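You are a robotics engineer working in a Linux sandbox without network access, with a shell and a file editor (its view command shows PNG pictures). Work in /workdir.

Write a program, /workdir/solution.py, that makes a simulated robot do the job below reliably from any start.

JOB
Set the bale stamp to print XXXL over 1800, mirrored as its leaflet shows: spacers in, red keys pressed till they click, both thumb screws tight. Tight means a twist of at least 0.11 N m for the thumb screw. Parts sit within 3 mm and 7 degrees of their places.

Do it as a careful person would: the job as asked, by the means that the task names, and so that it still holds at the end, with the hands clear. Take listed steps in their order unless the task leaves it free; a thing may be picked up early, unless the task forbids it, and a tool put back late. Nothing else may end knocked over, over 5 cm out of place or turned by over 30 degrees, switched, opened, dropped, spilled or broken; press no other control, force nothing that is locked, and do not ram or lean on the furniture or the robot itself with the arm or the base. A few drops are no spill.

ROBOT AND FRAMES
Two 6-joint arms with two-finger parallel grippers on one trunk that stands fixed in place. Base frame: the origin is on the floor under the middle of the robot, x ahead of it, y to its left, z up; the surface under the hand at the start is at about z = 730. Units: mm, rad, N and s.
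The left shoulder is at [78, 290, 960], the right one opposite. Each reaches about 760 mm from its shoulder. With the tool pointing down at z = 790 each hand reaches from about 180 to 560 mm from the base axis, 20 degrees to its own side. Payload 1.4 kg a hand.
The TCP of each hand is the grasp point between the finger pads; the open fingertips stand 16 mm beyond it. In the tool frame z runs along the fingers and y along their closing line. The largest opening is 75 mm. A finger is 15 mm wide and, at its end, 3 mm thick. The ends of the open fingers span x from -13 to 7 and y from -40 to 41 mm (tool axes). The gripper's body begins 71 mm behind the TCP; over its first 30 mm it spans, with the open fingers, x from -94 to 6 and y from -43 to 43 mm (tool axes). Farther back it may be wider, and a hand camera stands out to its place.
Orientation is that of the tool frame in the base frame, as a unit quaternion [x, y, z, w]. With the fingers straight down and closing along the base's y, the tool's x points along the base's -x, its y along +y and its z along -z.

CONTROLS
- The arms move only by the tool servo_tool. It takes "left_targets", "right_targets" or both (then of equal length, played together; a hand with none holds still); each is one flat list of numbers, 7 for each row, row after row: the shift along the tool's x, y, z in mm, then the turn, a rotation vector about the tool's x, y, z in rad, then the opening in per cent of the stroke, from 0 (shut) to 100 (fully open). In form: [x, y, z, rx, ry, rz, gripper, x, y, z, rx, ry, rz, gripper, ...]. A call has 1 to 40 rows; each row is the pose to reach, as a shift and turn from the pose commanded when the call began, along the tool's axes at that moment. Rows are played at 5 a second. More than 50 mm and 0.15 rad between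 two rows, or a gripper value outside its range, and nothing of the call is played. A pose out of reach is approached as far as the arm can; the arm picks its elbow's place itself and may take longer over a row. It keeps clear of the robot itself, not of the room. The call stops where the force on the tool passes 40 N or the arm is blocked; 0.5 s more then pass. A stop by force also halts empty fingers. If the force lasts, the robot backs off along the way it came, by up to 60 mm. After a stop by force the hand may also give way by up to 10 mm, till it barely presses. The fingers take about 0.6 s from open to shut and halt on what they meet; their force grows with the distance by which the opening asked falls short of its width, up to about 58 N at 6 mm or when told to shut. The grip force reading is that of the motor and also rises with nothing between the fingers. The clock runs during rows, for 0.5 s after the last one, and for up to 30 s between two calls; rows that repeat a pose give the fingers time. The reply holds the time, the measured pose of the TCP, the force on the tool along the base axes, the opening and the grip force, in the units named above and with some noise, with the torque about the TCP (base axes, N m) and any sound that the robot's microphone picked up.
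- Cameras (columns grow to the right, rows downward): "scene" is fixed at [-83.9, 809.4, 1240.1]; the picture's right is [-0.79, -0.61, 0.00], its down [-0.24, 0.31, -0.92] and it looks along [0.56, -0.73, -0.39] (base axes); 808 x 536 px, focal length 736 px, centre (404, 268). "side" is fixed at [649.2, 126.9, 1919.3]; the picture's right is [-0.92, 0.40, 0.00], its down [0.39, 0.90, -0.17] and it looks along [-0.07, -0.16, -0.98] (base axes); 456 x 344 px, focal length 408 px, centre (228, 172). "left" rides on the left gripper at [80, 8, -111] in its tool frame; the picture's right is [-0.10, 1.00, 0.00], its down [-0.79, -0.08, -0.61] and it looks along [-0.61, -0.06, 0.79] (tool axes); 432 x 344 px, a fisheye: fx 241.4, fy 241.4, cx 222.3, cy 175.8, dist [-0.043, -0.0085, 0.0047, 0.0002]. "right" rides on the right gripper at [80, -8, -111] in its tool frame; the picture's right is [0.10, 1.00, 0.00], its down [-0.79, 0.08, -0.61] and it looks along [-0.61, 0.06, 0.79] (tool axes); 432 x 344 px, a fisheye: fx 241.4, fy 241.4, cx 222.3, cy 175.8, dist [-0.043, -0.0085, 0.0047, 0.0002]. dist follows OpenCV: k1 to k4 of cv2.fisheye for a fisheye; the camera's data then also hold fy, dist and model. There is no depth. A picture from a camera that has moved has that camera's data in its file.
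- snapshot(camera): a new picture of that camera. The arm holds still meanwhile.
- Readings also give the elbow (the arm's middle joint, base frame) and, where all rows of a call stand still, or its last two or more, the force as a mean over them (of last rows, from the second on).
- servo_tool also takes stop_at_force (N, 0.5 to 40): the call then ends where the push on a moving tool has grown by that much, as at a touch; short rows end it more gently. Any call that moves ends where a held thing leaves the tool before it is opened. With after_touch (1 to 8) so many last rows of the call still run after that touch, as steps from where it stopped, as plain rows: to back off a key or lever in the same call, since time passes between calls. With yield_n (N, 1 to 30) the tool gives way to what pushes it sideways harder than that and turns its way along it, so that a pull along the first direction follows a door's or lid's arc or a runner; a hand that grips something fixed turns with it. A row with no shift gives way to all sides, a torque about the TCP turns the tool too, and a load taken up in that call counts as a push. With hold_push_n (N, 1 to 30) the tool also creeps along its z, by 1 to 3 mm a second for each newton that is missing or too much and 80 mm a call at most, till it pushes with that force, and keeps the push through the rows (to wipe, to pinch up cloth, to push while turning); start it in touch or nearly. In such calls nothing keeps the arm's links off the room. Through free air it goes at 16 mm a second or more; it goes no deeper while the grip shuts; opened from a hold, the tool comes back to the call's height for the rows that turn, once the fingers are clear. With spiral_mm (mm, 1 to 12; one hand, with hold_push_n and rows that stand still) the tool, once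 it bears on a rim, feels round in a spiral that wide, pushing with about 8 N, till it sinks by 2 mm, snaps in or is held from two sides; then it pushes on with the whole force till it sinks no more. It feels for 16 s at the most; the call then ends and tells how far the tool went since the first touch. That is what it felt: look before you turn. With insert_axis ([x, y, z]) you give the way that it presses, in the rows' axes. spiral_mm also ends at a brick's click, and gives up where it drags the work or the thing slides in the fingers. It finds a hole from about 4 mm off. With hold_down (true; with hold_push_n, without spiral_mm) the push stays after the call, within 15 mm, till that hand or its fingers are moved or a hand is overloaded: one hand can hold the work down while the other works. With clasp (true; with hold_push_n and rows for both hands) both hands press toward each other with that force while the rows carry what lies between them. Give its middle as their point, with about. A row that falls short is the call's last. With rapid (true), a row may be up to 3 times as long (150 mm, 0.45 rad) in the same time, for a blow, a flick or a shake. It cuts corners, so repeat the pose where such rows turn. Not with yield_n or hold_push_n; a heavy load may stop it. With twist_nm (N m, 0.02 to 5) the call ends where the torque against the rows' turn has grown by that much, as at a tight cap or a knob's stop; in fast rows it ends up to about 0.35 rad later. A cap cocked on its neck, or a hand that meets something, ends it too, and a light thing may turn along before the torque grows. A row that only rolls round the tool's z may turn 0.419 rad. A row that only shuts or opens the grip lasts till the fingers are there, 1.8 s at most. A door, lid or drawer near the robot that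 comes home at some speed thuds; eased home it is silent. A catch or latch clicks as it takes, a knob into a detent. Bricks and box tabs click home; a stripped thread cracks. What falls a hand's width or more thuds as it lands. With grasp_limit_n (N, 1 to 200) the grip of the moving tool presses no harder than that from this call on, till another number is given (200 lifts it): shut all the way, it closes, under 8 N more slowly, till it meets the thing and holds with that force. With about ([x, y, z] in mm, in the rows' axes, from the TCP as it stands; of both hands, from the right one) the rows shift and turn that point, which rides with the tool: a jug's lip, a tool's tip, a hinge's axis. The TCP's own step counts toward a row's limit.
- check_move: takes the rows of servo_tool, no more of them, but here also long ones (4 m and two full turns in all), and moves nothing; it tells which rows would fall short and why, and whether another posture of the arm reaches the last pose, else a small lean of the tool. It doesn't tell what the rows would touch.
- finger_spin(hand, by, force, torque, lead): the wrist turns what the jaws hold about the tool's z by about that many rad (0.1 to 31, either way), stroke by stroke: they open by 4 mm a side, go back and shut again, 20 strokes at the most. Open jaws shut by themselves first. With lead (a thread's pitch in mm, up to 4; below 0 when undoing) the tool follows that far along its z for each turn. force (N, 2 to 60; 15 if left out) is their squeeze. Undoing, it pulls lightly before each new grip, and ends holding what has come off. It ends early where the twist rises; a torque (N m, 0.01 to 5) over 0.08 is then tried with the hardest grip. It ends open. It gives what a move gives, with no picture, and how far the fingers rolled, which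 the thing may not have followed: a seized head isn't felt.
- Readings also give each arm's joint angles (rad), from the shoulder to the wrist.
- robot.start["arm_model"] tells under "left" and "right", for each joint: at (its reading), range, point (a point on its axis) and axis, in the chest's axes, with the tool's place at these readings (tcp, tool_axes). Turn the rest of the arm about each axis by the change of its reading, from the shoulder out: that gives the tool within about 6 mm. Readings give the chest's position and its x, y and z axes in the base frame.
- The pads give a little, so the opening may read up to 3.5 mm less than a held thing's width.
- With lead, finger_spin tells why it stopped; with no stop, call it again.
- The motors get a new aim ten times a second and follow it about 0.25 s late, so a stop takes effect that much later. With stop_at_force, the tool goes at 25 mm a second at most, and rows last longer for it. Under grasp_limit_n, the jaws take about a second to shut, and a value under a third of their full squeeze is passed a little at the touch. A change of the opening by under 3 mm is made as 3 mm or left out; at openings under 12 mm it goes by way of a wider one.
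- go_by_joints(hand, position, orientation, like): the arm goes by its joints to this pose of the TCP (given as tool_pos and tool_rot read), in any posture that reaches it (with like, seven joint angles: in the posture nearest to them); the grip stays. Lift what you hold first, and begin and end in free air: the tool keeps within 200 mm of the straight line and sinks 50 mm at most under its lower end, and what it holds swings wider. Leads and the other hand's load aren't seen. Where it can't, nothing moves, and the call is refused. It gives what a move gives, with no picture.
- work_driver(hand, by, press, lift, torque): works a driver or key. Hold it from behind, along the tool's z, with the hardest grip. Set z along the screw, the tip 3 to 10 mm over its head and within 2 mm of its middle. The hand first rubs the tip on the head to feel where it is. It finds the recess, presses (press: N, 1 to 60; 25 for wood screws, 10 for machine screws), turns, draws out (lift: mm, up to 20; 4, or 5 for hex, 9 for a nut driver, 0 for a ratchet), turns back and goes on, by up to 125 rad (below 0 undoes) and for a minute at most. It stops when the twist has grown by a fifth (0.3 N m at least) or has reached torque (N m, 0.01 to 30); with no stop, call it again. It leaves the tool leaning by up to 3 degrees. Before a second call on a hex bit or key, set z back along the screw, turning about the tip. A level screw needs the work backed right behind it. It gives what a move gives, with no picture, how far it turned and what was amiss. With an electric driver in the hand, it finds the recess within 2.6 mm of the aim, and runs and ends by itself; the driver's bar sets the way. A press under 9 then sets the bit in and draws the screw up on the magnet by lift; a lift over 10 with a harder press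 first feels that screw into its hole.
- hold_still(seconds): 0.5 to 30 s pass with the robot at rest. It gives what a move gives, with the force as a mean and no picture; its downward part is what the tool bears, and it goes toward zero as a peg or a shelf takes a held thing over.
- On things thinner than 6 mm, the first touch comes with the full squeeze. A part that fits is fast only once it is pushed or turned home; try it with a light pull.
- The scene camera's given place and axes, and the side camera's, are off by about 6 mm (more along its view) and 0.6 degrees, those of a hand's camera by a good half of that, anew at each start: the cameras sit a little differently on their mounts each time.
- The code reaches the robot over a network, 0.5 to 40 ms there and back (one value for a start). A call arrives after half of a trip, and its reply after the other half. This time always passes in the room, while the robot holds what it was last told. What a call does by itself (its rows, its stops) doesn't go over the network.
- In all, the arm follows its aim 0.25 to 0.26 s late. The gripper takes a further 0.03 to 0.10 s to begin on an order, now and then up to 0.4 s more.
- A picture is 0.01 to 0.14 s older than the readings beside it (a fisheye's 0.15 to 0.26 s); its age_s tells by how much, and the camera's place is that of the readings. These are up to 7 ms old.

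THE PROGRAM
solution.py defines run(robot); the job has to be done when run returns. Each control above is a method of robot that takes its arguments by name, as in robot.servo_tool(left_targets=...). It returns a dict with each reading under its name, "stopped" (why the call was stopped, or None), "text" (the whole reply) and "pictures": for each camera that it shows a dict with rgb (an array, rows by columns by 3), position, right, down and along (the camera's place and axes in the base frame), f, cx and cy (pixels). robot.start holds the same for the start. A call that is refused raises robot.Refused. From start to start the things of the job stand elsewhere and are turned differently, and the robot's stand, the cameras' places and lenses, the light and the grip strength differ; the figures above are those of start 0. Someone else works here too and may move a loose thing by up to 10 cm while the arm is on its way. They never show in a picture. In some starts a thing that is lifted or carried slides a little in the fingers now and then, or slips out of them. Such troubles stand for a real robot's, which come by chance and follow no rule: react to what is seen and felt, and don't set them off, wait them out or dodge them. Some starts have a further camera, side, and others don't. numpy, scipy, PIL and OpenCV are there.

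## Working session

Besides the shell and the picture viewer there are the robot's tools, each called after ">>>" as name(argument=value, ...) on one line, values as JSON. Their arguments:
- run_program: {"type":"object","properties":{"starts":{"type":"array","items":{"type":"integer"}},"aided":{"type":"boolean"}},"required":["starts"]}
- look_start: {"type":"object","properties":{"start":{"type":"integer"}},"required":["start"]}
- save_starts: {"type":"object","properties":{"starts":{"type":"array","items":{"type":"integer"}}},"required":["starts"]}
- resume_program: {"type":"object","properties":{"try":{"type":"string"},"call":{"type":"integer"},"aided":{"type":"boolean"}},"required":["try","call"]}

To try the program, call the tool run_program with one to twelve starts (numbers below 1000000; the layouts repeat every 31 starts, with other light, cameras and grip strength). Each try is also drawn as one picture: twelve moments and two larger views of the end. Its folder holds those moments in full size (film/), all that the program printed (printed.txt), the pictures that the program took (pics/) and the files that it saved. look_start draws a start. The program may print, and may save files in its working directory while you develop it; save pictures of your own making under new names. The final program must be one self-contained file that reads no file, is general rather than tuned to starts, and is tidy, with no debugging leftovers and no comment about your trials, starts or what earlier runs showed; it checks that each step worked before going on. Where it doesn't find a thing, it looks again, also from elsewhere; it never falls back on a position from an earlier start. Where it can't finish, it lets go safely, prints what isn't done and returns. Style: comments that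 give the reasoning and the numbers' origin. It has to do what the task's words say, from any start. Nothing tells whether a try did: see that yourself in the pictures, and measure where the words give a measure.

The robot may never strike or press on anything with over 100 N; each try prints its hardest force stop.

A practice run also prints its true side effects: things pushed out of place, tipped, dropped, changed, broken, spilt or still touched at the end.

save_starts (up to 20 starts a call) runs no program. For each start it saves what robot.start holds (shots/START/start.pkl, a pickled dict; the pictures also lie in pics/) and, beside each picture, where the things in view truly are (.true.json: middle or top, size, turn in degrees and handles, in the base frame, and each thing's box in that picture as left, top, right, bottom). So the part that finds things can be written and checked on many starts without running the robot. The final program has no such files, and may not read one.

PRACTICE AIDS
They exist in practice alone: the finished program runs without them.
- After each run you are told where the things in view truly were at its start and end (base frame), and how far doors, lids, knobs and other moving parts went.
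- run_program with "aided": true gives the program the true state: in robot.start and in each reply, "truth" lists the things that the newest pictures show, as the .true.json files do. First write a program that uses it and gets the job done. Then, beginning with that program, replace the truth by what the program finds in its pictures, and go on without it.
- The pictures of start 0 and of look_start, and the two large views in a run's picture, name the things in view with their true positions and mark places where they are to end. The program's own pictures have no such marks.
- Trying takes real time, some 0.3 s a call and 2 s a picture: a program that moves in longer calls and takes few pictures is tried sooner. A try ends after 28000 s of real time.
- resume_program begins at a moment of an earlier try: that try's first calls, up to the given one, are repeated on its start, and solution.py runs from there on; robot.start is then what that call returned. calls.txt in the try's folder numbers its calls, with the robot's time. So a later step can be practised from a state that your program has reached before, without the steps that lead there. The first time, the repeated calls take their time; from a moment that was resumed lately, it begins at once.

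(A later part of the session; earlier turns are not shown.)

```bash
cd /workdir && ls && wc -l src/*.py && cat mk.sh && cat src/a_geom.py src/b_view.py
```

```text
boards.pkl
cal20.pkl
cal22.pkl
dev.py
dry.py
fit0.pkl
fit0.py
fit1.py
fit2.py
glyphs.pkl
kin0.py
lv.py
mk.sh
mont.py
out.txt
pics
plansim.py
runs
shots
solution.py
src
start0
t1.py
t10.py
t11.py
t12.py
t13.py
t14.py
t15.py
t16.py
t17.py
t18.py
t19.py
t2.py
t20.py
t21.py
t22.py
t3.py
t4.py
t5.py
t6.py
t7.py
t8.py
t9.py
tr.py
v
   181 src/a_geom.py
   206 src/b_view.py
    71 src/c_hand.py
   145 src/d_bench.py
   329 src/e_parts.py
   203 src/f_arm.py
    67 src/g_room.py
   251 src/h_bench.py
   181 src/i_plan.py
    81 src/j_drag.py
   347 src/k_job.py
    22 src/x2.py
    17 src/x3.py
    18 src/x4.py
    18 src/x5.py
    11 src/x6.py
    84 src/x_base.py
    37 src/x_dev.py
  2269 total
#!/bin/bash
# builds solution.py from the library and an experiment
cd /workdir; cat src/[a-w]_*.py "$@" > solution.py
import collections
import functools
import itertools

import cv2
import numpy as np
from scipy.sparse import csgraph, csr_matrix
from scipy.spatial.transform import Rotation

# ======================================================================================
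# Geometry. A pose is a 4 x 4 matrix; lengths are in mm and angles in rad.
# ======================================================================================

DEG = np.pi / 180
UP = np.array([0.0, 0.0, 1.0])
inv = np.linalg.inv
norm = np.linalg.norm


def rx(a):
    c, s = np.cos(a), np.sin(a)
    return np.array([[1, 0, 0], [0, c, -s], [0, s, c]])


def ry(a):
    c, s = np.cos(a), np.sin(a)
    return np.array([[c, 0, s], [0, 1, 0], [-s, 0, c]])


def rz(a):
    c, s = np.cos(a), np.sin(a)
    return np.array([[c, -s, 0], [s, c, 0], [0, 0, 1]])


def from_rotvec(v):
    return cv2.Rodrigues(np.asarray(v, float))[0]


def to_rotvec(R):
    return Rotation.from_matrix(R[:3, :3]).as_rotvec()


def pose(position=(0, 0, 0), R=None):
    T = np.eye(4)
    T[:3, 3] = position
    if R is not None:
        T[:3, :3] = R
    return T


def apply(T, points):
    return np.asarray(points, float) @ T[:3, :3].T + T[:3, 3]


def shifted(T, by):
    return pose(T[:3, 3] + by, T[:3, :3])


def raised(poses, by):
    return pose(by * UP) @ poses


def nudged(T, x):
    """T shifted by x[:3] and turned about its own origin by x[3:6], in the outer axes."""
    return pose(T[:3, 3] + x[:3], from_rotvec(x[3:6]) @ T[:3, :3])


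def slid(T, x):
    """T moved over a level surface: shifted by x[:2] and turned about the vertical by x[2]."""
    return pose(T[:3, 3] + [x[0], x[1], 0], rz(x[2]) @ T[:3, :3])


def gap(A, B):
    """The six numbers x for which nudged(A, x) is B."""
    return np.r_[B[:3, 3] - A[:3, 3], to_rotvec(B[:3, :3] @ A[:3, :3].T)]


def yaw_of(T):
    return np.arctan2(T[1, 0], T[0, 0])


def wrapped(angle, period=2 * np.pi):
    return (angle + period / 2) % period - period / 2


def unit(v):
    return v / (norm(v, axis=-1, keepdims=True) + 1e-12)


CORNERS = np.array(list(itertools.product((-0.5, 0.5), repeat=3)))


def ray_box(origin, rays, T, size):
    """How many ray lengths from the origin each ray enters the box; infinity for a miss."""
    o = apply(inv(T), origin)
    d = rays @ T[:3, :3] + 1e-12
    a, b = (-0.5 * np.asarray(size) - o) / d, (0.5 * np.asarray(size) - o) / d
    near, far = np.minimum(a, b).max(-1), np.maximum(a, b).min(-1)
    return np.where((near < far) & (near > 0), near, np.inf)


def box_distance(points, T, size):
    """Signed distance of points from a box (negative inside it)."""
    d = np.abs((points - T[:3, 3]) @ T[:3, :3]) - 0.5 * np.asarray(size)
    return norm(np.maximum(d, 0), axis=-1) + np.minimum(d.max(-1), 0)


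def slopes(function, x):
    value = function(x)
    return np.stack([function(x + d) - value for d in np.eye(len(x)) * 1e-3], -1) / 1e-3


def solve(residual, x, steps=4, robust=1.5):
    """Gauss-Newton from x on, where residuals and x alike count in standard deviations.

    Cauchy weights keep residuals well over robust from pulling. Returns x and the
    information (inverse covariance) that the residuals alone give on it.
    """
    for _ in range(steps):
        r, J = residual(x), slopes(residual, x)
        weighted = J.T / (1 + (r / robust) ** 2)
        information = weighted @ J
        x = x - np.linalg.solve(information + np.eye(len(x)), weighted @ r + x)
    return x, information


# ======================================================================================
# Arm kinematics. The lengths and ranges are those of robot.start["arm_model"], which has
# a dummy third joint; the six real joints have a closed-form inverse.
# ======================================================================================

SIDE = {"left": -1, "right": 1}
ARM_ROOT = {"left": np.array([60.0, 300.0, 960.0]), "right": np.array([60.0, -300.0, 960.0])}
SHOULDER_OUT, UPPER_ARM, WRIST_LINK = 20.0, 264.0, 74.0
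FOREARM = np.array([-60.0, 0.0, 245.0])
WRIST_TO_TCP = np.array([44.0, 0.0, 166.3])
JOINT_LOW = np.array([-2.583, -1.536, 0.035, -1.536, 0.035, -2.059])
JOINT_HIGH = np.array([3.019, 2.059, 3.054, 1.536, 3.107, 2.059])
ELBOW_STRAIGHT = np.arctan2(-FOREARM[0], FOREARM[2])


def forward(hand, q):
    """The TCP's pose in the base frame."""
    s = SIDE[hand]
    R = rz(s * q[0])
    p = ARM_ROOT[hand] + R[:, 0] * SHOULDER_OUT
    R = R @ ry(q[1])
    p = p + R[:, 2] * UPPER_ARM
    R = R @ ry(q[2])
    p = p + R @ FOREARM
    R = R @ ry(q[3])
    p = p + R[:, 2] * WRIST_LINK
    R = R @ rx(s * (q[4] - np.pi / 2)) @ rz(s * q[5])
    return pose(p + R @ WRIST_TO_TCP, R)


def inverse(hand, T):
    """Joint angles (elbow up, limits unchecked) for poses (..., 4, 4) in the base frame.

    Beyond the arm's length the elbow comes out straight.
    """
    s, R = SIDE[hand], T[..., :3, :3]
    x, y, z = np.moveaxis(T[..., :3, 3] - R @ WRIST_TO_TCP - ARM_ROOT[hand], -1, 0)
    swing = np.arctan2(y, x)
    # The tool's axes as seen from the plane that the arm bends in.
    cos, sin = np.cos(swing)[..., None], np.sin(swing)[..., None]
    outward, across = cos * R[..., 0, :] + sin * R[..., 1, :], cos * R[..., 1, :] - sin * R[..., 0, :]
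    pitch = np.arctan2(outward[..., 2], R[..., 2, 2]) % (2 * np.pi)
    lean = -np.arcsin(np.clip(across[..., 2], -1, 1))
    roll = np.arctan2(across[..., 0], across[..., 1])
    out = np.hypot(x, y) - SHOULDER_OUT - WRIST_LINK * np.sin(pitch)
    up = z - WRIST_LINK * np.cos(pitch)
    fore = norm(FOREARM)
    cosine = np.clip((out**2 + up**2 - UPPER_ARM**2 - fore**2) / (2 * UPPER_ARM * fore), -1, 1)
    bend = np.arccos(cosine)
    shoulder = np.arctan2(out, up) - np.arctan2(fore * np.sin(bend), UPPER_ARM + fore * cosine)
    elbow = bend + ELBOW_STRAIGHT
    return np.stack([s * swing, shoulder, elbow, pitch - shoulder - elbow,
                     np.pi / 2 + s * lean, s * roll], -1)


# ======================================================================================
# Pictures
# ======================================================================================

BOARD_COLOUR = np.array([66.0, 94.0, 126.0], np.float32)  # the board's blue in neutral light


def blurred(image, sigma):
    return cv2.GaussianBlur(image, (0, 0), sigma)


def ramp(value, none, full):
    """0 up to none, 1 from full on, and linear between them."""
    return np.clip((value - none) / (full - none), 0, 1)


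def materials(rgb):
    """How much (0 to 1) each pixel looks like each material.

    The logs of red over green and of green over blue hardly change with shading. They are
    about (0.14, 0.33) for wood, (0.22, 0.95) for brass, (0.88, 0.11) for the red keys,
    (-0.06, -0.02) for slate, (-0.04, 0.05) for the table and (-0.32, -0.27) for the board.
    """
    r, g, b = np.moveaxis(np.log(rgb + 8), -1, 0)
    u, v, grey = r - g, g - b, rgb.mean(2)
    neutral = ramp(u, -0.24, -0.14) * ramp(u, 0.1, 0.02) * ramp(v, 0.2, 0.1)
    # Slate differs from the table by being a little bluer, or much darker than all around it.
    around = cv2.morphologyEx(grey, cv2.MORPH_CLOSE, np.ones((41, 41), np.uint8))
    slate = np.maximum(ramp(blurred(v, 1.0), 0.04, 0.0), ramp(grey / (around + 1), 0.7, 0.45))
    return {"wood": ramp(u, -0.04, 0.08) * ramp(u, 0.45, 0.3) * ramp(v, 0.0, 0.14) * ramp(v, 0.7, 0.55),
            "brass": ramp(v, 0.35, 0.7) * ramp(u, 0.6, 0.45),
            "red": ramp(u, 0.25, 0.6),
            "slate": neutral * slate,
            "bare": ramp(u, 0.06, 0.02) * ramp(v, 0.2, 0.12) * ramp(v - u, -0.25, -0.15)
            * np.maximum(ramp(grey, 40, 60), ramp(u, -0.14, -0.24))}


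def grown(mask, pixels):
    """The mask dilated by so many pixels, or eroded for a negative number."""
    disc = cv2.getStructuringElement(cv2.MORPH_ELLIPSE, (2 * abs(pixels) + 1,) * 2)
    return (cv2.dilate if pixels > 0 else cv2.erode)(mask.astype(np.uint8), disc) > 0


def sample(image, pixels, order=cv2.INTER_LINEAR):
    """The image's values at an array (..., 2) of pixel places; 0 outside it."""
    shape = pixels.shape[:-1] + image.shape[2:]
    flat = pixels.reshape(-1, 2).astype(np.float32)
    count = len(flat)
    # cv2.remap takes maps of under 32767 a side, so the places are folded into rows.
    folded = np.vstack([flat, np.zeros((256 - count % 256, 2), np.float32)]).reshape(-1, 256, 2)
    values = cv2.remap(image.astype(np.float32, copy=False), folded, None, order)
    return values.reshape((-1,) + image.shape[2:])[:count].reshape(shape)


class View:
    """A picture, its lens, and the camera's pose C (x right, y down, z along the view)."""

    def __init__(self, picture):
        u, _, v = np.linalg.svd(np.c_[picture["right"], picture["down"], picture["along"]])
        self.C = pose(picture["position"], u @ v)
        self.focal = np.array([picture["f"], picture.get("fy", picture["f"])])
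        self.centre = np.array([picture["cx"], picture["cy"]])
        self.angles = np.linspace(0, 1.5, 600)
        if picture.get("model") == "fisheye":
            self.radii = self.angles * np.polyval([*picture["dist"][::-1], 1], self.angles**2)
        else:
            self.radii = np.tan(self.angles)
        # Every camera has its own cast and exposure. The board is the one large blue thing
        # (its blue is over 1.4 times its red), so it serves as the colour card.
        rgb = np.asarray(picture["rgb"], np.float32)
        soft = blurred(rgb, 1.0)
        board = grown((soft[..., 2] > 1.28 * soft[..., 0]) & (soft[..., 2] > 45), -3)
        if board.sum() > 300:
            rgb = rgb * (BOARD_COLOUR / np.median(rgb[board], 0))
        self.rgb = blurred(rgb, 0.6)
        self.grey = self.rgb.mean(2)
        self.blueness = self.rgb[..., 2] - self.rgb[..., 0]
        self.blue = blurred(self.rgb[..., 2] - 1.5 * self.rgb[..., 0], 0.7) > 0
        self.materials = materials(self.rgb)
        # A fisheye leaves the picture's corners black.
        self.free = ~grown(grown(soft.max(2) < 9, -3), 7)
        self.free[[0, 1, -2, -1]] = self.free[:, [0, 1, -2, -1]] = False

    def project(self, points, C=None):
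        C = self.C if C is None else C
        c = (points - C[:3, 3]) @ C[:3, :3]
        aside = np.hypot(c[..., 0], c[..., 1]) + 1e-9
        radius = np.interp(np.arctan2(aside, c[..., 2]), self.angles, self.radii)
        return self.centre + self.focal * c[..., :2] * (radius / aside)[..., None]

    def rays(self, pixels):
        xy = (np.asarray(pixels, float) - self.centre) / self.focal
        radius = norm(xy, axis=-1, keepdims=True) + 1e-9
        angle = np.interp(radius, self.radii, self.angles)
        return np.concatenate([xy / radius * np.sin(angle), np.cos(angle)], -1) @ self.C[:3, :3].T

    def on_level(self, pixels, z):
        """Where the pixels' rays meet the level z."""
        rays, eye = self.rays(pixels), self.C[:3, 3]
        return eye + rays * ((z - eye[2]) / np.minimum(rays[..., 2:], -1e-3))

    def outline(self, points, C=None):
        """Mask of the convex hull of the points' pixels."""
        hull = cv2.convexHull(np.round(self.project(points, C) * 16).astype(np.int32))
        return cv2.fillConvexPoly(np.zeros(self.free.shape, np.uint8), hull, 1, shift=4) > 0

    def sees(self, points, boxes=()):
        """Which points lie in the free part of the picture with none of the boxes in front."""
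        seen = sample(self.free, self.project(points), cv2.INTER_NEAREST) > 0
        eye = self.C[:3, 3]
        for T, size in boxes:
            seen &= ray_box(eye, points - eye, T, np.asarray(size) - 0.3) > 1
        return seen


def cut(corners, piece, closed=True, trim=0.0):
    """A polyline as an array (n, 2, 3) of straight pieces about so long, less trim at corners."""
    corners = np.asarray(corners, float)
    pieces = []
    for a, b in zip(corners, np.roll(corners, -1, 0) if closed else corners[1:]):
        along = unit(b - a) * trim
        points = np.linspace(a + along, b - along, max(1, round(norm(b - a) / piece)) + 1)
        pieces.append(np.stack([points[:-1], points[1:]], 1))
    return np.vstack(pieces)


def rectangle(x0, x1, y0, y1, z):
    return [(x0, y0, z), (x1, y0, z), (x1, y1, z), (x0, y1, z)]


def circle(centre, radius, count):
    a = np.arange(count) * 2 * np.pi / count
    return np.asarray(centre, float) + radius * np.c_[np.cos(a), np.sin(a), 0 * a]


class Matches:
    """Where pieces of model edges really lie in a picture, sought across their projections.

    The image is averaged along each piece, which lifts faint lines out of the grain. kind is
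    "line" (a bright line), "step" (any step) or "inside" (the image is higher on the left of
    the piece, which is the inside of an anticlockwise outline). reach is the search's range
    in pixels, full the response that earns a match its full weight, and noise its standard
    error in pixels. A wide search keeps three candidates a piece, for consensus() to choose.
    """

    def __init__(self, view, C, pieces, image, kind, reach, full, noise, masked=True):
        self.view, self.noise, self.sought = view, noise, len(pieces)
        along = np.linspace(0.05, 0.95, 9)[None, :, None]
        pixels = view.project(pieces[:, :1] * (1 - along) + pieces[:, 1:] * along, C)
        tangent = unit(pixels[:, -1] - pixels[:, 0])
        normal = np.c_[tangent[:, 1], -tangent[:, 0]]
        offsets = np.arange(-reach - 1, reach + 1.1, 0.5)
        places = pixels[:, None] + normal[:, None, None] * offsets[None, :, None, None]
        profile = sample(image, places, cv2.INTER_CUBIC).mean(2)
        response = profile[:, 1:-1] if kind == "line" else profile[:, 2:] - profile[:, :-2]
        if kind == "step":
            response = np.abs(response) if response.ndim == 2 else norm(response, axis=2)
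        before, middle, after = response[:, :-2], response[:, 1:-1], response[:, 2:]
        peaks = middle * ((middle >= before) & (middle > after))
        if masked:
            peaks = peaks * sample(view.free, places[:, 2:-2, 4])
        column = np.argsort(-peaks, 1)[:, :3 if reach > 4 else 1]
        piece = np.indices(column.shape)[0]
        strong = peaks[piece, column] > 0.2 * full
        at = (piece[strong], column[strong])
        offset = offsets[at[1] + 2] + 0.25 * (before[at] - after[at]) / (
            before[at] - 2 * middle[at] + after[at])
        self.weight = np.minimum(1.25 * peaks[at] / full - 0.25, 1)
        self.points, self.normal = pieces.mean(1)[at[0]], normal[at[0]]
        self.found = pixels[at[0], 4] + self.normal * offset[:, None]

    def errors(self, C):
        """Pixel errors with the camera at C in the frame that the pieces were given in."""
        return ((self.view.project(self.points, C) - self.found) * self.normal).sum(1)

    def residual(self, C):
        return self.errors(C) * self.weight / self.noise

    def support(self, C, within=0.7):
        """The summed weight of the matches that agree with C."""
        return self.weight[np.abs(self.errors(C)) < within].sum()


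def consensus(errors, weight, count, tolerance, tries=150):
    """The x (count numbers, each 0 +- 1) that brings the most weight within the tolerance.

    Each try draws matches one after the other, each among those that its earlier ones still
    allow, and takes them in by a Kalman step; the try that most matches agree with wins.
    """
    rng = np.random.default_rng(0)
    start = errors(np.zeros(count))
    J = slopes(errors, np.zeros(count))
    x, P = np.zeros((tries, count)), np.tile(np.eye(count), (tries, 1, 1))
    spread = np.tile((J**2).sum(1) + (tolerance / 2) ** 2, (tries, 1))
    each = np.arange(tries)
    for _ in range(2 * count if len(start) else 0):
        error = start + x @ J.T
        k = np.argmax(2 * np.log(weight) - error**2 / (2 * spread) + rng.gumbel(size=error.shape), 1)
        gain = (P @ J[k][..., None])[..., 0] / np.sqrt(spread[each, k])[:, None]
        x -= gain * (error[each, k] / np.sqrt(spread[each, k]))[:, None]
        P -= gain[:, :, None] * gain[:, None]
        spread -= (gain @ J.T) ** 2
    agreed = np.exp(-0.5 * ((start + x @ J.T) / tolerance) ** 2) @ weight
    return x[np.argmax(agreed - 0.25 * (x**2).sum(1))]
```

```bash
cd /workdir && cat src/c_hand.py src/d_bench.py
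```

```text
# ======================================================================================
# The gripper as its own camera sees it. Figures are in the tool frame; the finger's profile
# was triangulated from hand pictures at several openings.
# ======================================================================================

STROKE = 75.0
MOUNT = {hand: pose([80.5, -7.9 * s, -110.4],
                    rz(-(90 + 5.62 * s) * DEG) @ rx(37.72 * DEG) @ rz(np.pi))
         for hand, s in SIDE.items()}
MOUNT_SIGMA = np.array([3, 2, 5, 0.005, 0.005, 0.005])
TIP_Z = 16.5
# The edges that bound a finger in the picture; y counts from half the opening outward.
FINGER_FRONT = np.array([(6.8, 3.1, 14), (6.8, 4.2, 8), (6.8, 7.35, -10), (6.8, 15.5, -30),
                         (6.8, 20.5, -42)])
FINGER_BACK = np.array([(-3.7, -0.1, 15), (-15.2, 0.3, 5), (-39.7, 1.5, -25), (-54.6, 2.1, -42)])
FINGER_END = np.array([(6.3, 0.7, 16.7), (6.3, 1.6, 16.7)])
# Its cross sections: z, the back edge's x and the outer face's y.
FINGER = np.array([(TIP_Z, -5, 2.6), (5, -14, 4.6), (-10, -26, 7.3), (-25, -38, 13.4),
                   (-42, -55, 20.5), (-55, -94, 25)])


def finger_section(row, opening, side):
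    z, back, outer = row
    return np.array([(x, side * (opening / 2 + y), z) for x in (6.8, back) for y in (0, outer)])


def gripper_mask(view, mount, opening):
    """The pixels that the hand's own fingers and body cover."""
    mask = view.outline(CORNERS * [101, 124, 60] + [-43.5, 0, -88], mount)
    for side in (-1, 1):
        sections = [finger_section(row, opening, side) for row in FINGER]
        sections.append(sections[-1] - 12 * UP)
        for pair in zip(sections, sections[1:]):
            mask |= view.outline(np.vstack(pair), mount)
    return mask


def match_fingers(hand, views):
    """Finds the fingers' edges in the views, which tells how the camera sits on its mount."""
    edges = np.vstack([cut(FINGER_FRONT, 4, False), cut(FINGER_BACK, 6, False),
                       cut(FINGER_END, 0.3, False)])
    x = np.zeros(6)
    for reach in (10, 4, 3, 1.5):
        found = [Matches(view, nudged(MOUNT[hand], x * MOUNT_SIGMA),
                         (edges + [0, view.opening / 2, 0]) * [1, side, 1], view.rgb, "step",
                         reach, 15, max(0.3, reach / 5), masked=False)
                 for view in views for side in (-1, 1)]
        x, information = solve(lambda x: np.concatenate(
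            [m.residual(nudged(MOUNT[hand], x * MOUNT_SIGMA)) for m in found]), x)
    # The profile's own errors are the same in every view, so all count as half of one.
    return x, np.linalg.cholesky(information / (2 * len(views)) + 1e-6 * np.eye(6)).T


def hand_points(hand, opening, spare):
    """Points all over the hand, for keeping it off things: spare mm clear of the fingertips
    and more farther up, where an error of angle adds to that."""
    points = []
    for z in (TIP_Z, 12, 6, 0, -8, -16, -25, -34, -42, -48, -55, -66):
        back, outer = (np.interp(-z, -FINGER[:, 0], FINGER[:, k]) for k in (1, 2))
        clear = spare + 0.02 * (TIP_Z - z)
        xs = np.linspace(back - clear, 6.8 + clear, 2 + int(-back / 14))
        ys = np.linspace(0, outer + clear, 2 + int(outer / 14))
        points += [(x, side * (opening / 2 + y), z) for x in xs for y in ys for side in (-1, 1)]
    palm = level_points(np.linspace(-98, 10, 7), np.linspace(-45, 45, 7), -66).reshape(-1, 3)
    camera = MOUNT[hand][:3, 3]
    boom = np.linspace((-10, 0, -98), camera + 12 * UP, 8)
    housing = [apply(MOUNT[hand], np.array(c) * 14) for c in itertools.product((-1, 0, 1), repeat=3)]
    motors = [circle((-WRIST_TO_TCP[0], 0, z), r, 8) for z, r in ((-120, 40), (-166, 70))]
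    return np.vstack([points, palm, boom, housing, *motors])


# ======================================================================================
# The bench. The arms' readings are off by several degrees, far more than the fits allow,
# so all work is done in the frame of the blue board, whose printed grid tells each picture
# where it was taken from: origin in the middle of its top, x to the right, y away from the
# robot, z up. The holder's frame is alike, with x toward its handle. The sizes were
# measured in hand pictures against the grid.
# ======================================================================================

BOARD_HALF = np.array([320.0, 165.0])
TABLE_Z = -10.0
BOARD_BOX = (pose(TABLE_Z / 2 * UP), (*2 * BOARD_HALF, -TABLE_Z))
BOARD_OUTLINE = cut(rectangle(-320, 320, -165, 165, 0), 20, trim=4)
GRID = np.vstack([cut([(x, -150, 0), (x, 150, 0)], 25, False) for x in range(-300, 301, 50)]
                 + [cut([(-300, y, 0), (300, y, 0)], 25, False) for y in range(-150, 151, 50)])

PLATE_TOP, WALL_TOP = 8.0, 18.0
ROW_Y = (28.0, -28.0)  # the leaflet's upper row, then its lower one
CHANNEL_HALF = np.array([55.0, 11.3])
FRAME_HALF = np.array([61.3, 20.0])
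BOSS_X, BOSS_RADIUS = (-86.0, 86.0), 8.5
PLATE_BOX = (pose([0, 0, PLATE_TOP / 2]), (200, 100, PLATE_TOP))
HANDLE_BOX = (pose([139, 0, 9]), (78, 18, 18))
HOLDER_BOXES = ([PLATE_BOX, HANDLE_BOX]
                + [(pose([0, y, WALL_TOP / 2]), (*2 * FRAME_HALF, WALL_TOP)) for y in ROW_Y]
                + [(pose([x, 0, WALL_TOP / 2]), (17, 17, WALL_TOP)) for x in BOSS_X])
PLATE_OUTLINE = cut(rectangle(-100, 100, -50, 50, PLATE_TOP), 8, trim=2)
# The channels' inner edges are left out: their chamfers shine differently from each side.
WALL_EDGES = np.vstack(
    [cut(rectangle(-FRAME_HALF[0], FRAME_HALF[0], y - FRAME_HALF[1], y + FRAME_HALF[1], WALL_TOP),
         8, trim=2) for y in ROW_Y]
    + [cut(circle((x, 0, WALL_TOP), BOSS_RADIUS, 14), 8) for x in BOSS_X])


def level_points(xs, ys, z=0.0):
    x, y = np.meshgrid(xs, ys)
    return np.stack([x, y, np.full(x.shape, float(z))], -1)


def on_board(points, inset=0.0):
    return (np.abs(np.asarray(points)[..., :2]) < BOARD_HALF - inset).all(-1)


def holder_boxes(holder):
    return [(holder @ T, size) for T, size in HOLDER_BOXES]


def find_board(views, height):
    """The board's rough pose in the base frame, and the share of it that shows blue.

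    Slides a rectangle of its size over the pictures, laid out flat at its height.
    """
    cell, best = 5.0, (-np.inf, None, 0.0)
    flat = level_points(np.arange(-800, 800, cell), np.arange(0, 1000, cell), height)
    size = tuple(int(n) for n in 2 * BOARD_HALF / cell)
    for yaw in np.arange(-170, -9, 2) * DEG:
        points = flat @ rz(yaw).T
        blue = np.mean([sample(view.blue, view.project(points)) for view in views], 0)
        inside = cv2.blur(blue, size)
        around = cv2.blur(blue, (size[0] + 16, size[1] + 16))
        _, score, _, (i, j) = cv2.minMaxLoc(blurred(2 * inside - 1.5 * around, 1.5))
        if score > best[0]:
            best = (score, pose(points[j, i], rz(yaw)), inside[j, i])
    return best[1:]


def fit_camera(view, spread, holder, holder_mm, boxes):
    """Fits view.C, and the holder's pose if one is given, to the grid and the outlines.

    spread is the covariance of view.C as it stands, and holder_mm the doubt about the
    holder. Leaves in the view the information that the picture gives on its pose, and the
    shares of the board's and the holder's outline that lie where the fit puts them. Returns
    the holder's pose.
    """
    start, scale = view.C, np.linalg.cholesky(spread)
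    boxes = list(boxes) + (holder_boxes(holder) if holder is not None else [])
    # The grid is only some 3 grey levels brighter than the blue around it.
    clean = grown(view.blue & view.free, -2).astype(np.float32)
    lines = (view.grey - blurred(view.grey * clean, 2) / (blurred(clean, 2) + 1e-3)) * clean
    lines = np.clip(lines * 95 / np.maximum(view.grey, 40), -6, 6)
    blueness = np.maximum(view.blueness, -5)

    def holder_at(x):
        return None if holder is None else slid(holder, x[6:] * holder_mm * [1, 1, 1 / 80])

    def cameras(x):
        C = nudged(start, scale @ x[:6])
        return [C, C] + ([inv(holder_at(x)) @ C] * 2 if holder is not None else [])

    def search(x, reach):
        view.C = cameras(x)[0]
        edges = [(BOARD_OUTLINE, blueness, "inside", 12), (GRID, lines, "line", 2.5),
                 (PLATE_OUTLINE, view.rgb[..., 0], "inside", 14),
                 (WALL_EDGES, view.rgb[..., 0], "inside", 14)]
        return [Matches(view, C, pieces[view.sees(apply(view.C @ inv(C), pieces), boxes).all(1)],
                        image, kind, reach, full, max(0.4, reach / 5))
                for C, (pieces, image, kind, full) in zip(cameras(x), edges)]

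    # The search covers three standard deviations, as seen from some 200 mm away.
    doubt = view.focal[0] * (np.sqrt(np.trace(spread[3:, 3:]) / 3) + holder_mm / 200)
    x = np.zeros(9)
    for reach in [r for r in (min(round(3 * doubt), 50), round(doubt)) if r > 6] + [6]:
        found = search(x, reach)
        share = min(1.0, reach / (3 * doubt))
        x = x + share * consensus(
            lambda d: np.concatenate([m.errors(C) for m, C in zip(found, cameras(x + share * d))]),
            np.concatenate([m.weight for m in found]), 9, 0.6 + reach / 30)
    for reach in (3, 2, 1.5):
        found = search(x, reach)
        x, information = solve(
            lambda x: np.concatenate([m.residual(C) for m, C in zip(found, cameras(x))]), x, 3)
    view.C = cameras(x)[0]
    of_camera = inv(inv(information + np.eye(9))[:6, :6]) - np.eye(6)
    view.information = inv(scale).T @ of_camera @ inv(scale)
    shares = [m.support(C) / (m.sought + 5) for m, C in zip(found, cameras(x))] + [0]
    view.board_share, view.holder_share = shares[0], shares[2]
    return holder_at(x)


def find_holder(views):
    """The holder's rough pose on the board from located views, or None.

    It shows as a grey plate with a red-brown handle at one end, and blue around it.
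    """
    cell, best = 3.0, (0.0, None)
    flat = level_points(np.arange(-420, 421, cell), np.arange(-270, 271, cell), PLATE_TOP)
    layers, count = np.zeros(flat.shape, np.float32), 0.1
    for view in views:
        pixels = view.project(flat)
        r, g, b = np.moveaxis(sample(view.rgb, pixels), -1, 0)
        seen = sample(view.free, pixels) * on_board(flat)
        kinds = np.stack([(b < 1.35 * r) & (r < 1.25 * b), r > 1.35 * g, b > 1.5 * r], -1)
        layers, count = layers + kinds * seen[..., None], count + seen[..., None]
    layers = (layers / count).astype(np.float32)
    around = level_points(np.arange(-180, 181, cell), np.arange(-180, 181, cell), 4)
    for yaw in np.arange(-180, 180, 3) * DEG:
        plate, handle = (box_distance(around @ rz(yaw), *box) for box in (PLATE_BOX, HANDLE_BOX))
        parts = [(plate < 0, 0.6), (handle < 0, 0.2), ((plate > 0) & (plate < 12), 0.2)]
        template = np.stack([weight * m / m.sum() for m, weight in parts], -1).astype(np.float32)
        _, score, _, (i, j) = cv2.minMaxLoc(cv2.matchTemplate(layers, template, cv2.TM_CCORR))
        if score > best[0]:
            middle = len(around) // 2
            best = (score, pose(flat[j + middle, i + middle] * [1, 1, 0], rz(yaw)))
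    return best[1] if best[0] > 0.5 else None
```

```bash
cd /workdir && cat src/f_arm.py
```

```text
# ======================================================================================
# An arm, calibrated by its own camera. All poses here are true poses in the board's frame.
# ======================================================================================

class Trouble(Exception):
    """A step that did not work out; the caller may look again and retry."""


def tool_pose(position, heading, tilt=0.0):
    """A pose with a level closing line. heading is the way that the camera looks, and tilt
    swings the fingertips from straight down toward it."""
    return pose(position, rz(heading) @ ry(np.pi - tilt))


# What may be wrong with the readings: where the arm's root is (6), the joints' zeros (6),
# how much three joints sag under the arm's weight (3) and the camera's mount (6).
ERROR_SIGMA = np.r_[20, 20, 4, 0.008, 0.02, 0.03, [0.05] * 6, 0.008, 0.006, 0.005, MOUNT_SIGMA]
SAG = np.array([0.007, 0.017, 0.008])  # rad at full leverage, the mean of several calibrations
POSE_SCATTER = np.diag([0.5, 0.5, 0.5, 0.002, 0.002, 0.002]) ** 2  # what that model leaves over

# Friction leaves each joint up to 0.01 rad short of its aim, on the side that it came from.
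# So a landing first wags the wrist by more than that and then comes in slowly; the shortfall
# is then nearly the same each time (LANDING_LAG, +-0.4 mm at the tool) and is aimed off for.
WAG = np.array([0.0, 0.0, 0.0, 0.025, 0.025, 0.025])
LANDING_LAG = np.array([0.0, -0.005, -0.001, 0.009, 0.007, 0.008])
FRICTION = np.array([0.001, 0.005, 0.003, 0.009, 0.007, 0.008])  # each joint's lag in slow motion
ROW_MM, ROW_RAD = 40.0, 0.135  # a little under what servo_tool takes between two rows


class Arm:
    def __init__(self, robot, hand, board):
        self.robot, self.hand = robot, hand
        self.root = inv(board) @ pose(ARM_ROOT[hand])
        self.errors, self.doubt = np.zeros(21), np.eye(21)  # in units of ERROR_SIGMA
        self.sightings, self.fingers = {}, (np.zeros(6), np.zeros((6, 6)))
        self.local = np.eye(4)  # what the last view showed beyond the model, good near that pose
        self.lag = LANDING_LAG.copy()
        self.sounds = []
        self.read(robot.start)
        self.aim, self.exact = None, False  # the commanded pose in the base frame
        self.goal, self.lead = self.q, np.zeros(6)  # the readings wanted, and the aim beyond them
        self.opening = STROKE
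        self.part, self.held = None, None  # what is in the fingers, and its pose in the tool frame

    # ---- The model of the readings' errors ----

    def base(self, errors):
        own = nudged(np.eye(4), errors[:6] * ERROR_SIGMA[:6])
        return self.root @ own @ pose(-ARM_ROOT[self.hand])

    @staticmethod
    def offsets(q, errors):
        e = errors * ERROR_SIGMA
        shoulder, pitch, lean = (SAG + e[12:15]) * [np.sin(q[1]), np.sin(q[1:4].sum()), np.cos(q[4])]
        return e[6:12] + [0, shoulder, 0, pitch, lean, 0]

    def tool_at(self, q, errors=None):
        errors = self.errors if errors is None else errors
        return self.base(errors) @ forward(self.hand, q + self.offsets(q, errors))

    def mount(self, errors=None):
        return nudged(MOUNT[self.hand], (self.errors if errors is None else errors)[15:] * MOUNT_SIGMA)

    def camera_at(self, q, errors):
        return self.tool_at(q, errors) @ self.mount(errors)

    @property
    def tool(self):
        return self.local @ self.tool_at(self.q)

    def expected_camera(self, q):
        """The camera's pose by the readings q, and its covariance."""
        C = self.camera_at(q, self.errors)
        J = slopes(lambda e: gap(C, self.camera_at(q, e)), self.errors)
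        return C, J @ self.doubt @ J.T + POSE_SCATTER

    def learn(self, view):
        """Refits the errors to the located views: the first ones, which are far apart, and
        the latest ones, which are near the present work."""
        information = inv(inv(view.information + 1e-6 * np.eye(6)) + POSE_SCATTER)
        self.sightings[view.number] = (view.q, view.C, np.linalg.cholesky(information).T)
        sightings = list(self.sightings.values())
        del sightings[10:-14]

        def residual(e):
            return np.concatenate([W @ gap(self.camera_at(q, e), C) for q, C, W in sightings]
                                  + [self.fingers[1] @ (e[15:] - self.fingers[0])])

        if len(sightings) < 8:
            self.errors, _ = solve(residual, self.errors, 2, robust=100)
        self.errors, information = solve(residual, self.errors, 2, robust=4)
        self.doubt = inv(information + np.eye(21))
        self.local = view.C @ inv(self.camera_at(view.q, self.errors))

    def joints_for(self, T):
        """The readings at which the tool truly is at T."""
        q = inverse(self.hand, inv(self.local @ self.base(self.errors)) @ T)
        return q - self.offsets(q - self.offsets(q, self.errors), self.errors)

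    def ease(self, T):
        """How far (rad) poses keep the joints from their ends; below 0 they are out of reach.

        Within 0.3 rad of a straight elbow the arm no longer follows small steps.
        """
        q = inverse(self.hand, inv(self.base(self.errors)) @ T)
        bend = q[..., 2] - ELBOW_STRAIGHT
        q = q - (self.errors * ERROR_SIGMA)[6:12]
        room = np.minimum(q - JOINT_LOW, JOINT_HIGH - q).min(-1)
        return np.minimum(room - 0.07, np.minimum(bend, q[..., 2] - ELBOW_STRAIGHT) - 0.3)

    # ---- Moving ----

    def read(self, reply):
        self.reply = reply
        self.q = np.delete(reply[f"{self.hand}_joint angles"], 2)
        self.width = reply[f"{self.hand}_gripper_width"]
        if reply.get("heard"):
            self.sounds.append(reply["heard"])

    def synchronise(self):
        """Makes the commanded pose known exactly, as the rows count from it. In free air only."""
        aim = forward(self.hand, self.q)
        self.read(self.robot.go_by_joints(
            hand=self.hand, position=aim[:3, 3].tolist(),
            orientation=Rotation.from_matrix(aim[:3, :3]).as_quat().tolist(),
            like=np.insert(self.q, 2, 0).tolist()))
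        self.aim, self.exact = aim, True

    def play(self, joints, opening=None, **options):
        """Plays rows of joint readings, with rows put in where a step is too long."""
        if opening is not None:
            self.opening = min(opening, STROKE)
        aims, last = [], inverse(self.hand, self.aim)
        for q in joints:
            step = gap(forward(self.hand, last), forward(self.hand, q))
            count = int(max(norm(step[:3]) / ROW_MM, norm(step[3:]) / ROW_RAD)) + 1
            aims += [forward(self.hand, p) for p in np.linspace(last, q, count + 1)[1:]]
            last = q
        while aims:
            rows, start = [], inv(self.aim)
            # A call ends before its turn nears pi, where a rotation vector flips.
            while aims and len(rows) < 40 and not (rows and norm(rows[-1][3:6]) > 2.8):
                self.aim = aims.pop(0)
                rows.append(np.r_[gap(np.eye(4), start @ self.aim), 100 * self.opening / STROKE])
            self.read(self.robot.servo_tool(
                **{f"{self.hand}_targets": np.ravel(rows).tolist()}, **options))
            if self.reply["stopped"]:
                self.aim, self.exact = forward(self.hand, self.q), False
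                return False
        return True

    def line(self, A, B, step=25.0):
        """Joint readings along the straight way from pose A (left out) to pose B."""
        way = gap(A, B)
        count = int(max(norm(way[:3]) / step, norm(way[3:]) / 0.12)) + 1
        return [self.joints_for(nudged(A, way * k / count)) for k in range(1, count + 1)]

    def swing(self, A, B):
        """Joint readings from A to B, easing in and out, never lower than the straight line."""
        first, last = self.joints_for(A), self.joints_for(B)
        count = int(max(norm(gap(A, B)[:3]) / 30, np.abs(last - first).max() / 0.13)) + 1
        joints = []
        for share in np.arange(1, count + 1) / count:
            share -= 0.08 * np.sin(2 * np.pi * share)
            q = first + (last - first) * share
            here = self.local @ self.tool_at(q)
            dip = np.interp(share, (0, 1), (A[2, 3], B[2, 3])) - here[2, 3]
            raised = shifted(here, max(dip, 0) * UP)
            joints.append(self.joints_for(raised) if self.ease(raised) > 0 else q)
        return joints

    def move(self, T, step=25.0, **options):
        """Goes straight to T, to within the 2 or 3 mm that friction leaves."""
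        joints = self.line(self.tool, T, step)
        return self.play(joints + joints[-1:], **options)

    def land(self, T, height=12.0, way=None, free=True, **options):
        """Comes down on T from that height, to about half a millimetre, after the rows of way.

        A landing in free air also teaches the lag. Returns by how much the tool is off."""
        top, low = shifted(T, height * UP), shifted(T, min(height, 12) * UP)
        wagged = pose(top[:3, 3], (self.local @ self.tool_at(self.joints_for(top) + WAG))[:3, :3])
        joints = (self.line(self.tool, top) if way is None else way)[:-1]
        joints += [self.joints_for(nudged(wagged, gap(wagged, top) * k)) for k in (0, 0, 0.5, 1)]
        joints += self.line(top, low, 8) if height > 12 else []
        joints += [self.joints_for(shifted(T, h * UP)) for h in (9, 6, 4, 2, 0, 0) if h < height]
        self.goal, self.lead = joints[-1], -self.lag
        if self.play([q + self.lead for q in joints], **options) and free:
            self.lag += 0.4 * np.clip(self.q - joints[-1], -0.015, 0.015)
        return self.tool[:3, 3] - T[:3, 3]

    def glide(self, poses, **options):
        """Goes on from a landing through closely spaced poses, aiming off for the friction."""
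        joints = []
        for q in map(self.joints_for, poses):
            self.goal, self.lead = q, np.clip(self.lead + 2 * (q - self.goal), -FRICTION, FRICTION)
            joints.append(q + self.lead)
        return self.play(joints + joints[-1:], **options)

    def grip(self, opening, rows=3, **options):
        return self.play([inverse(self.hand, self.aim)] * rows, opening, **options)
```

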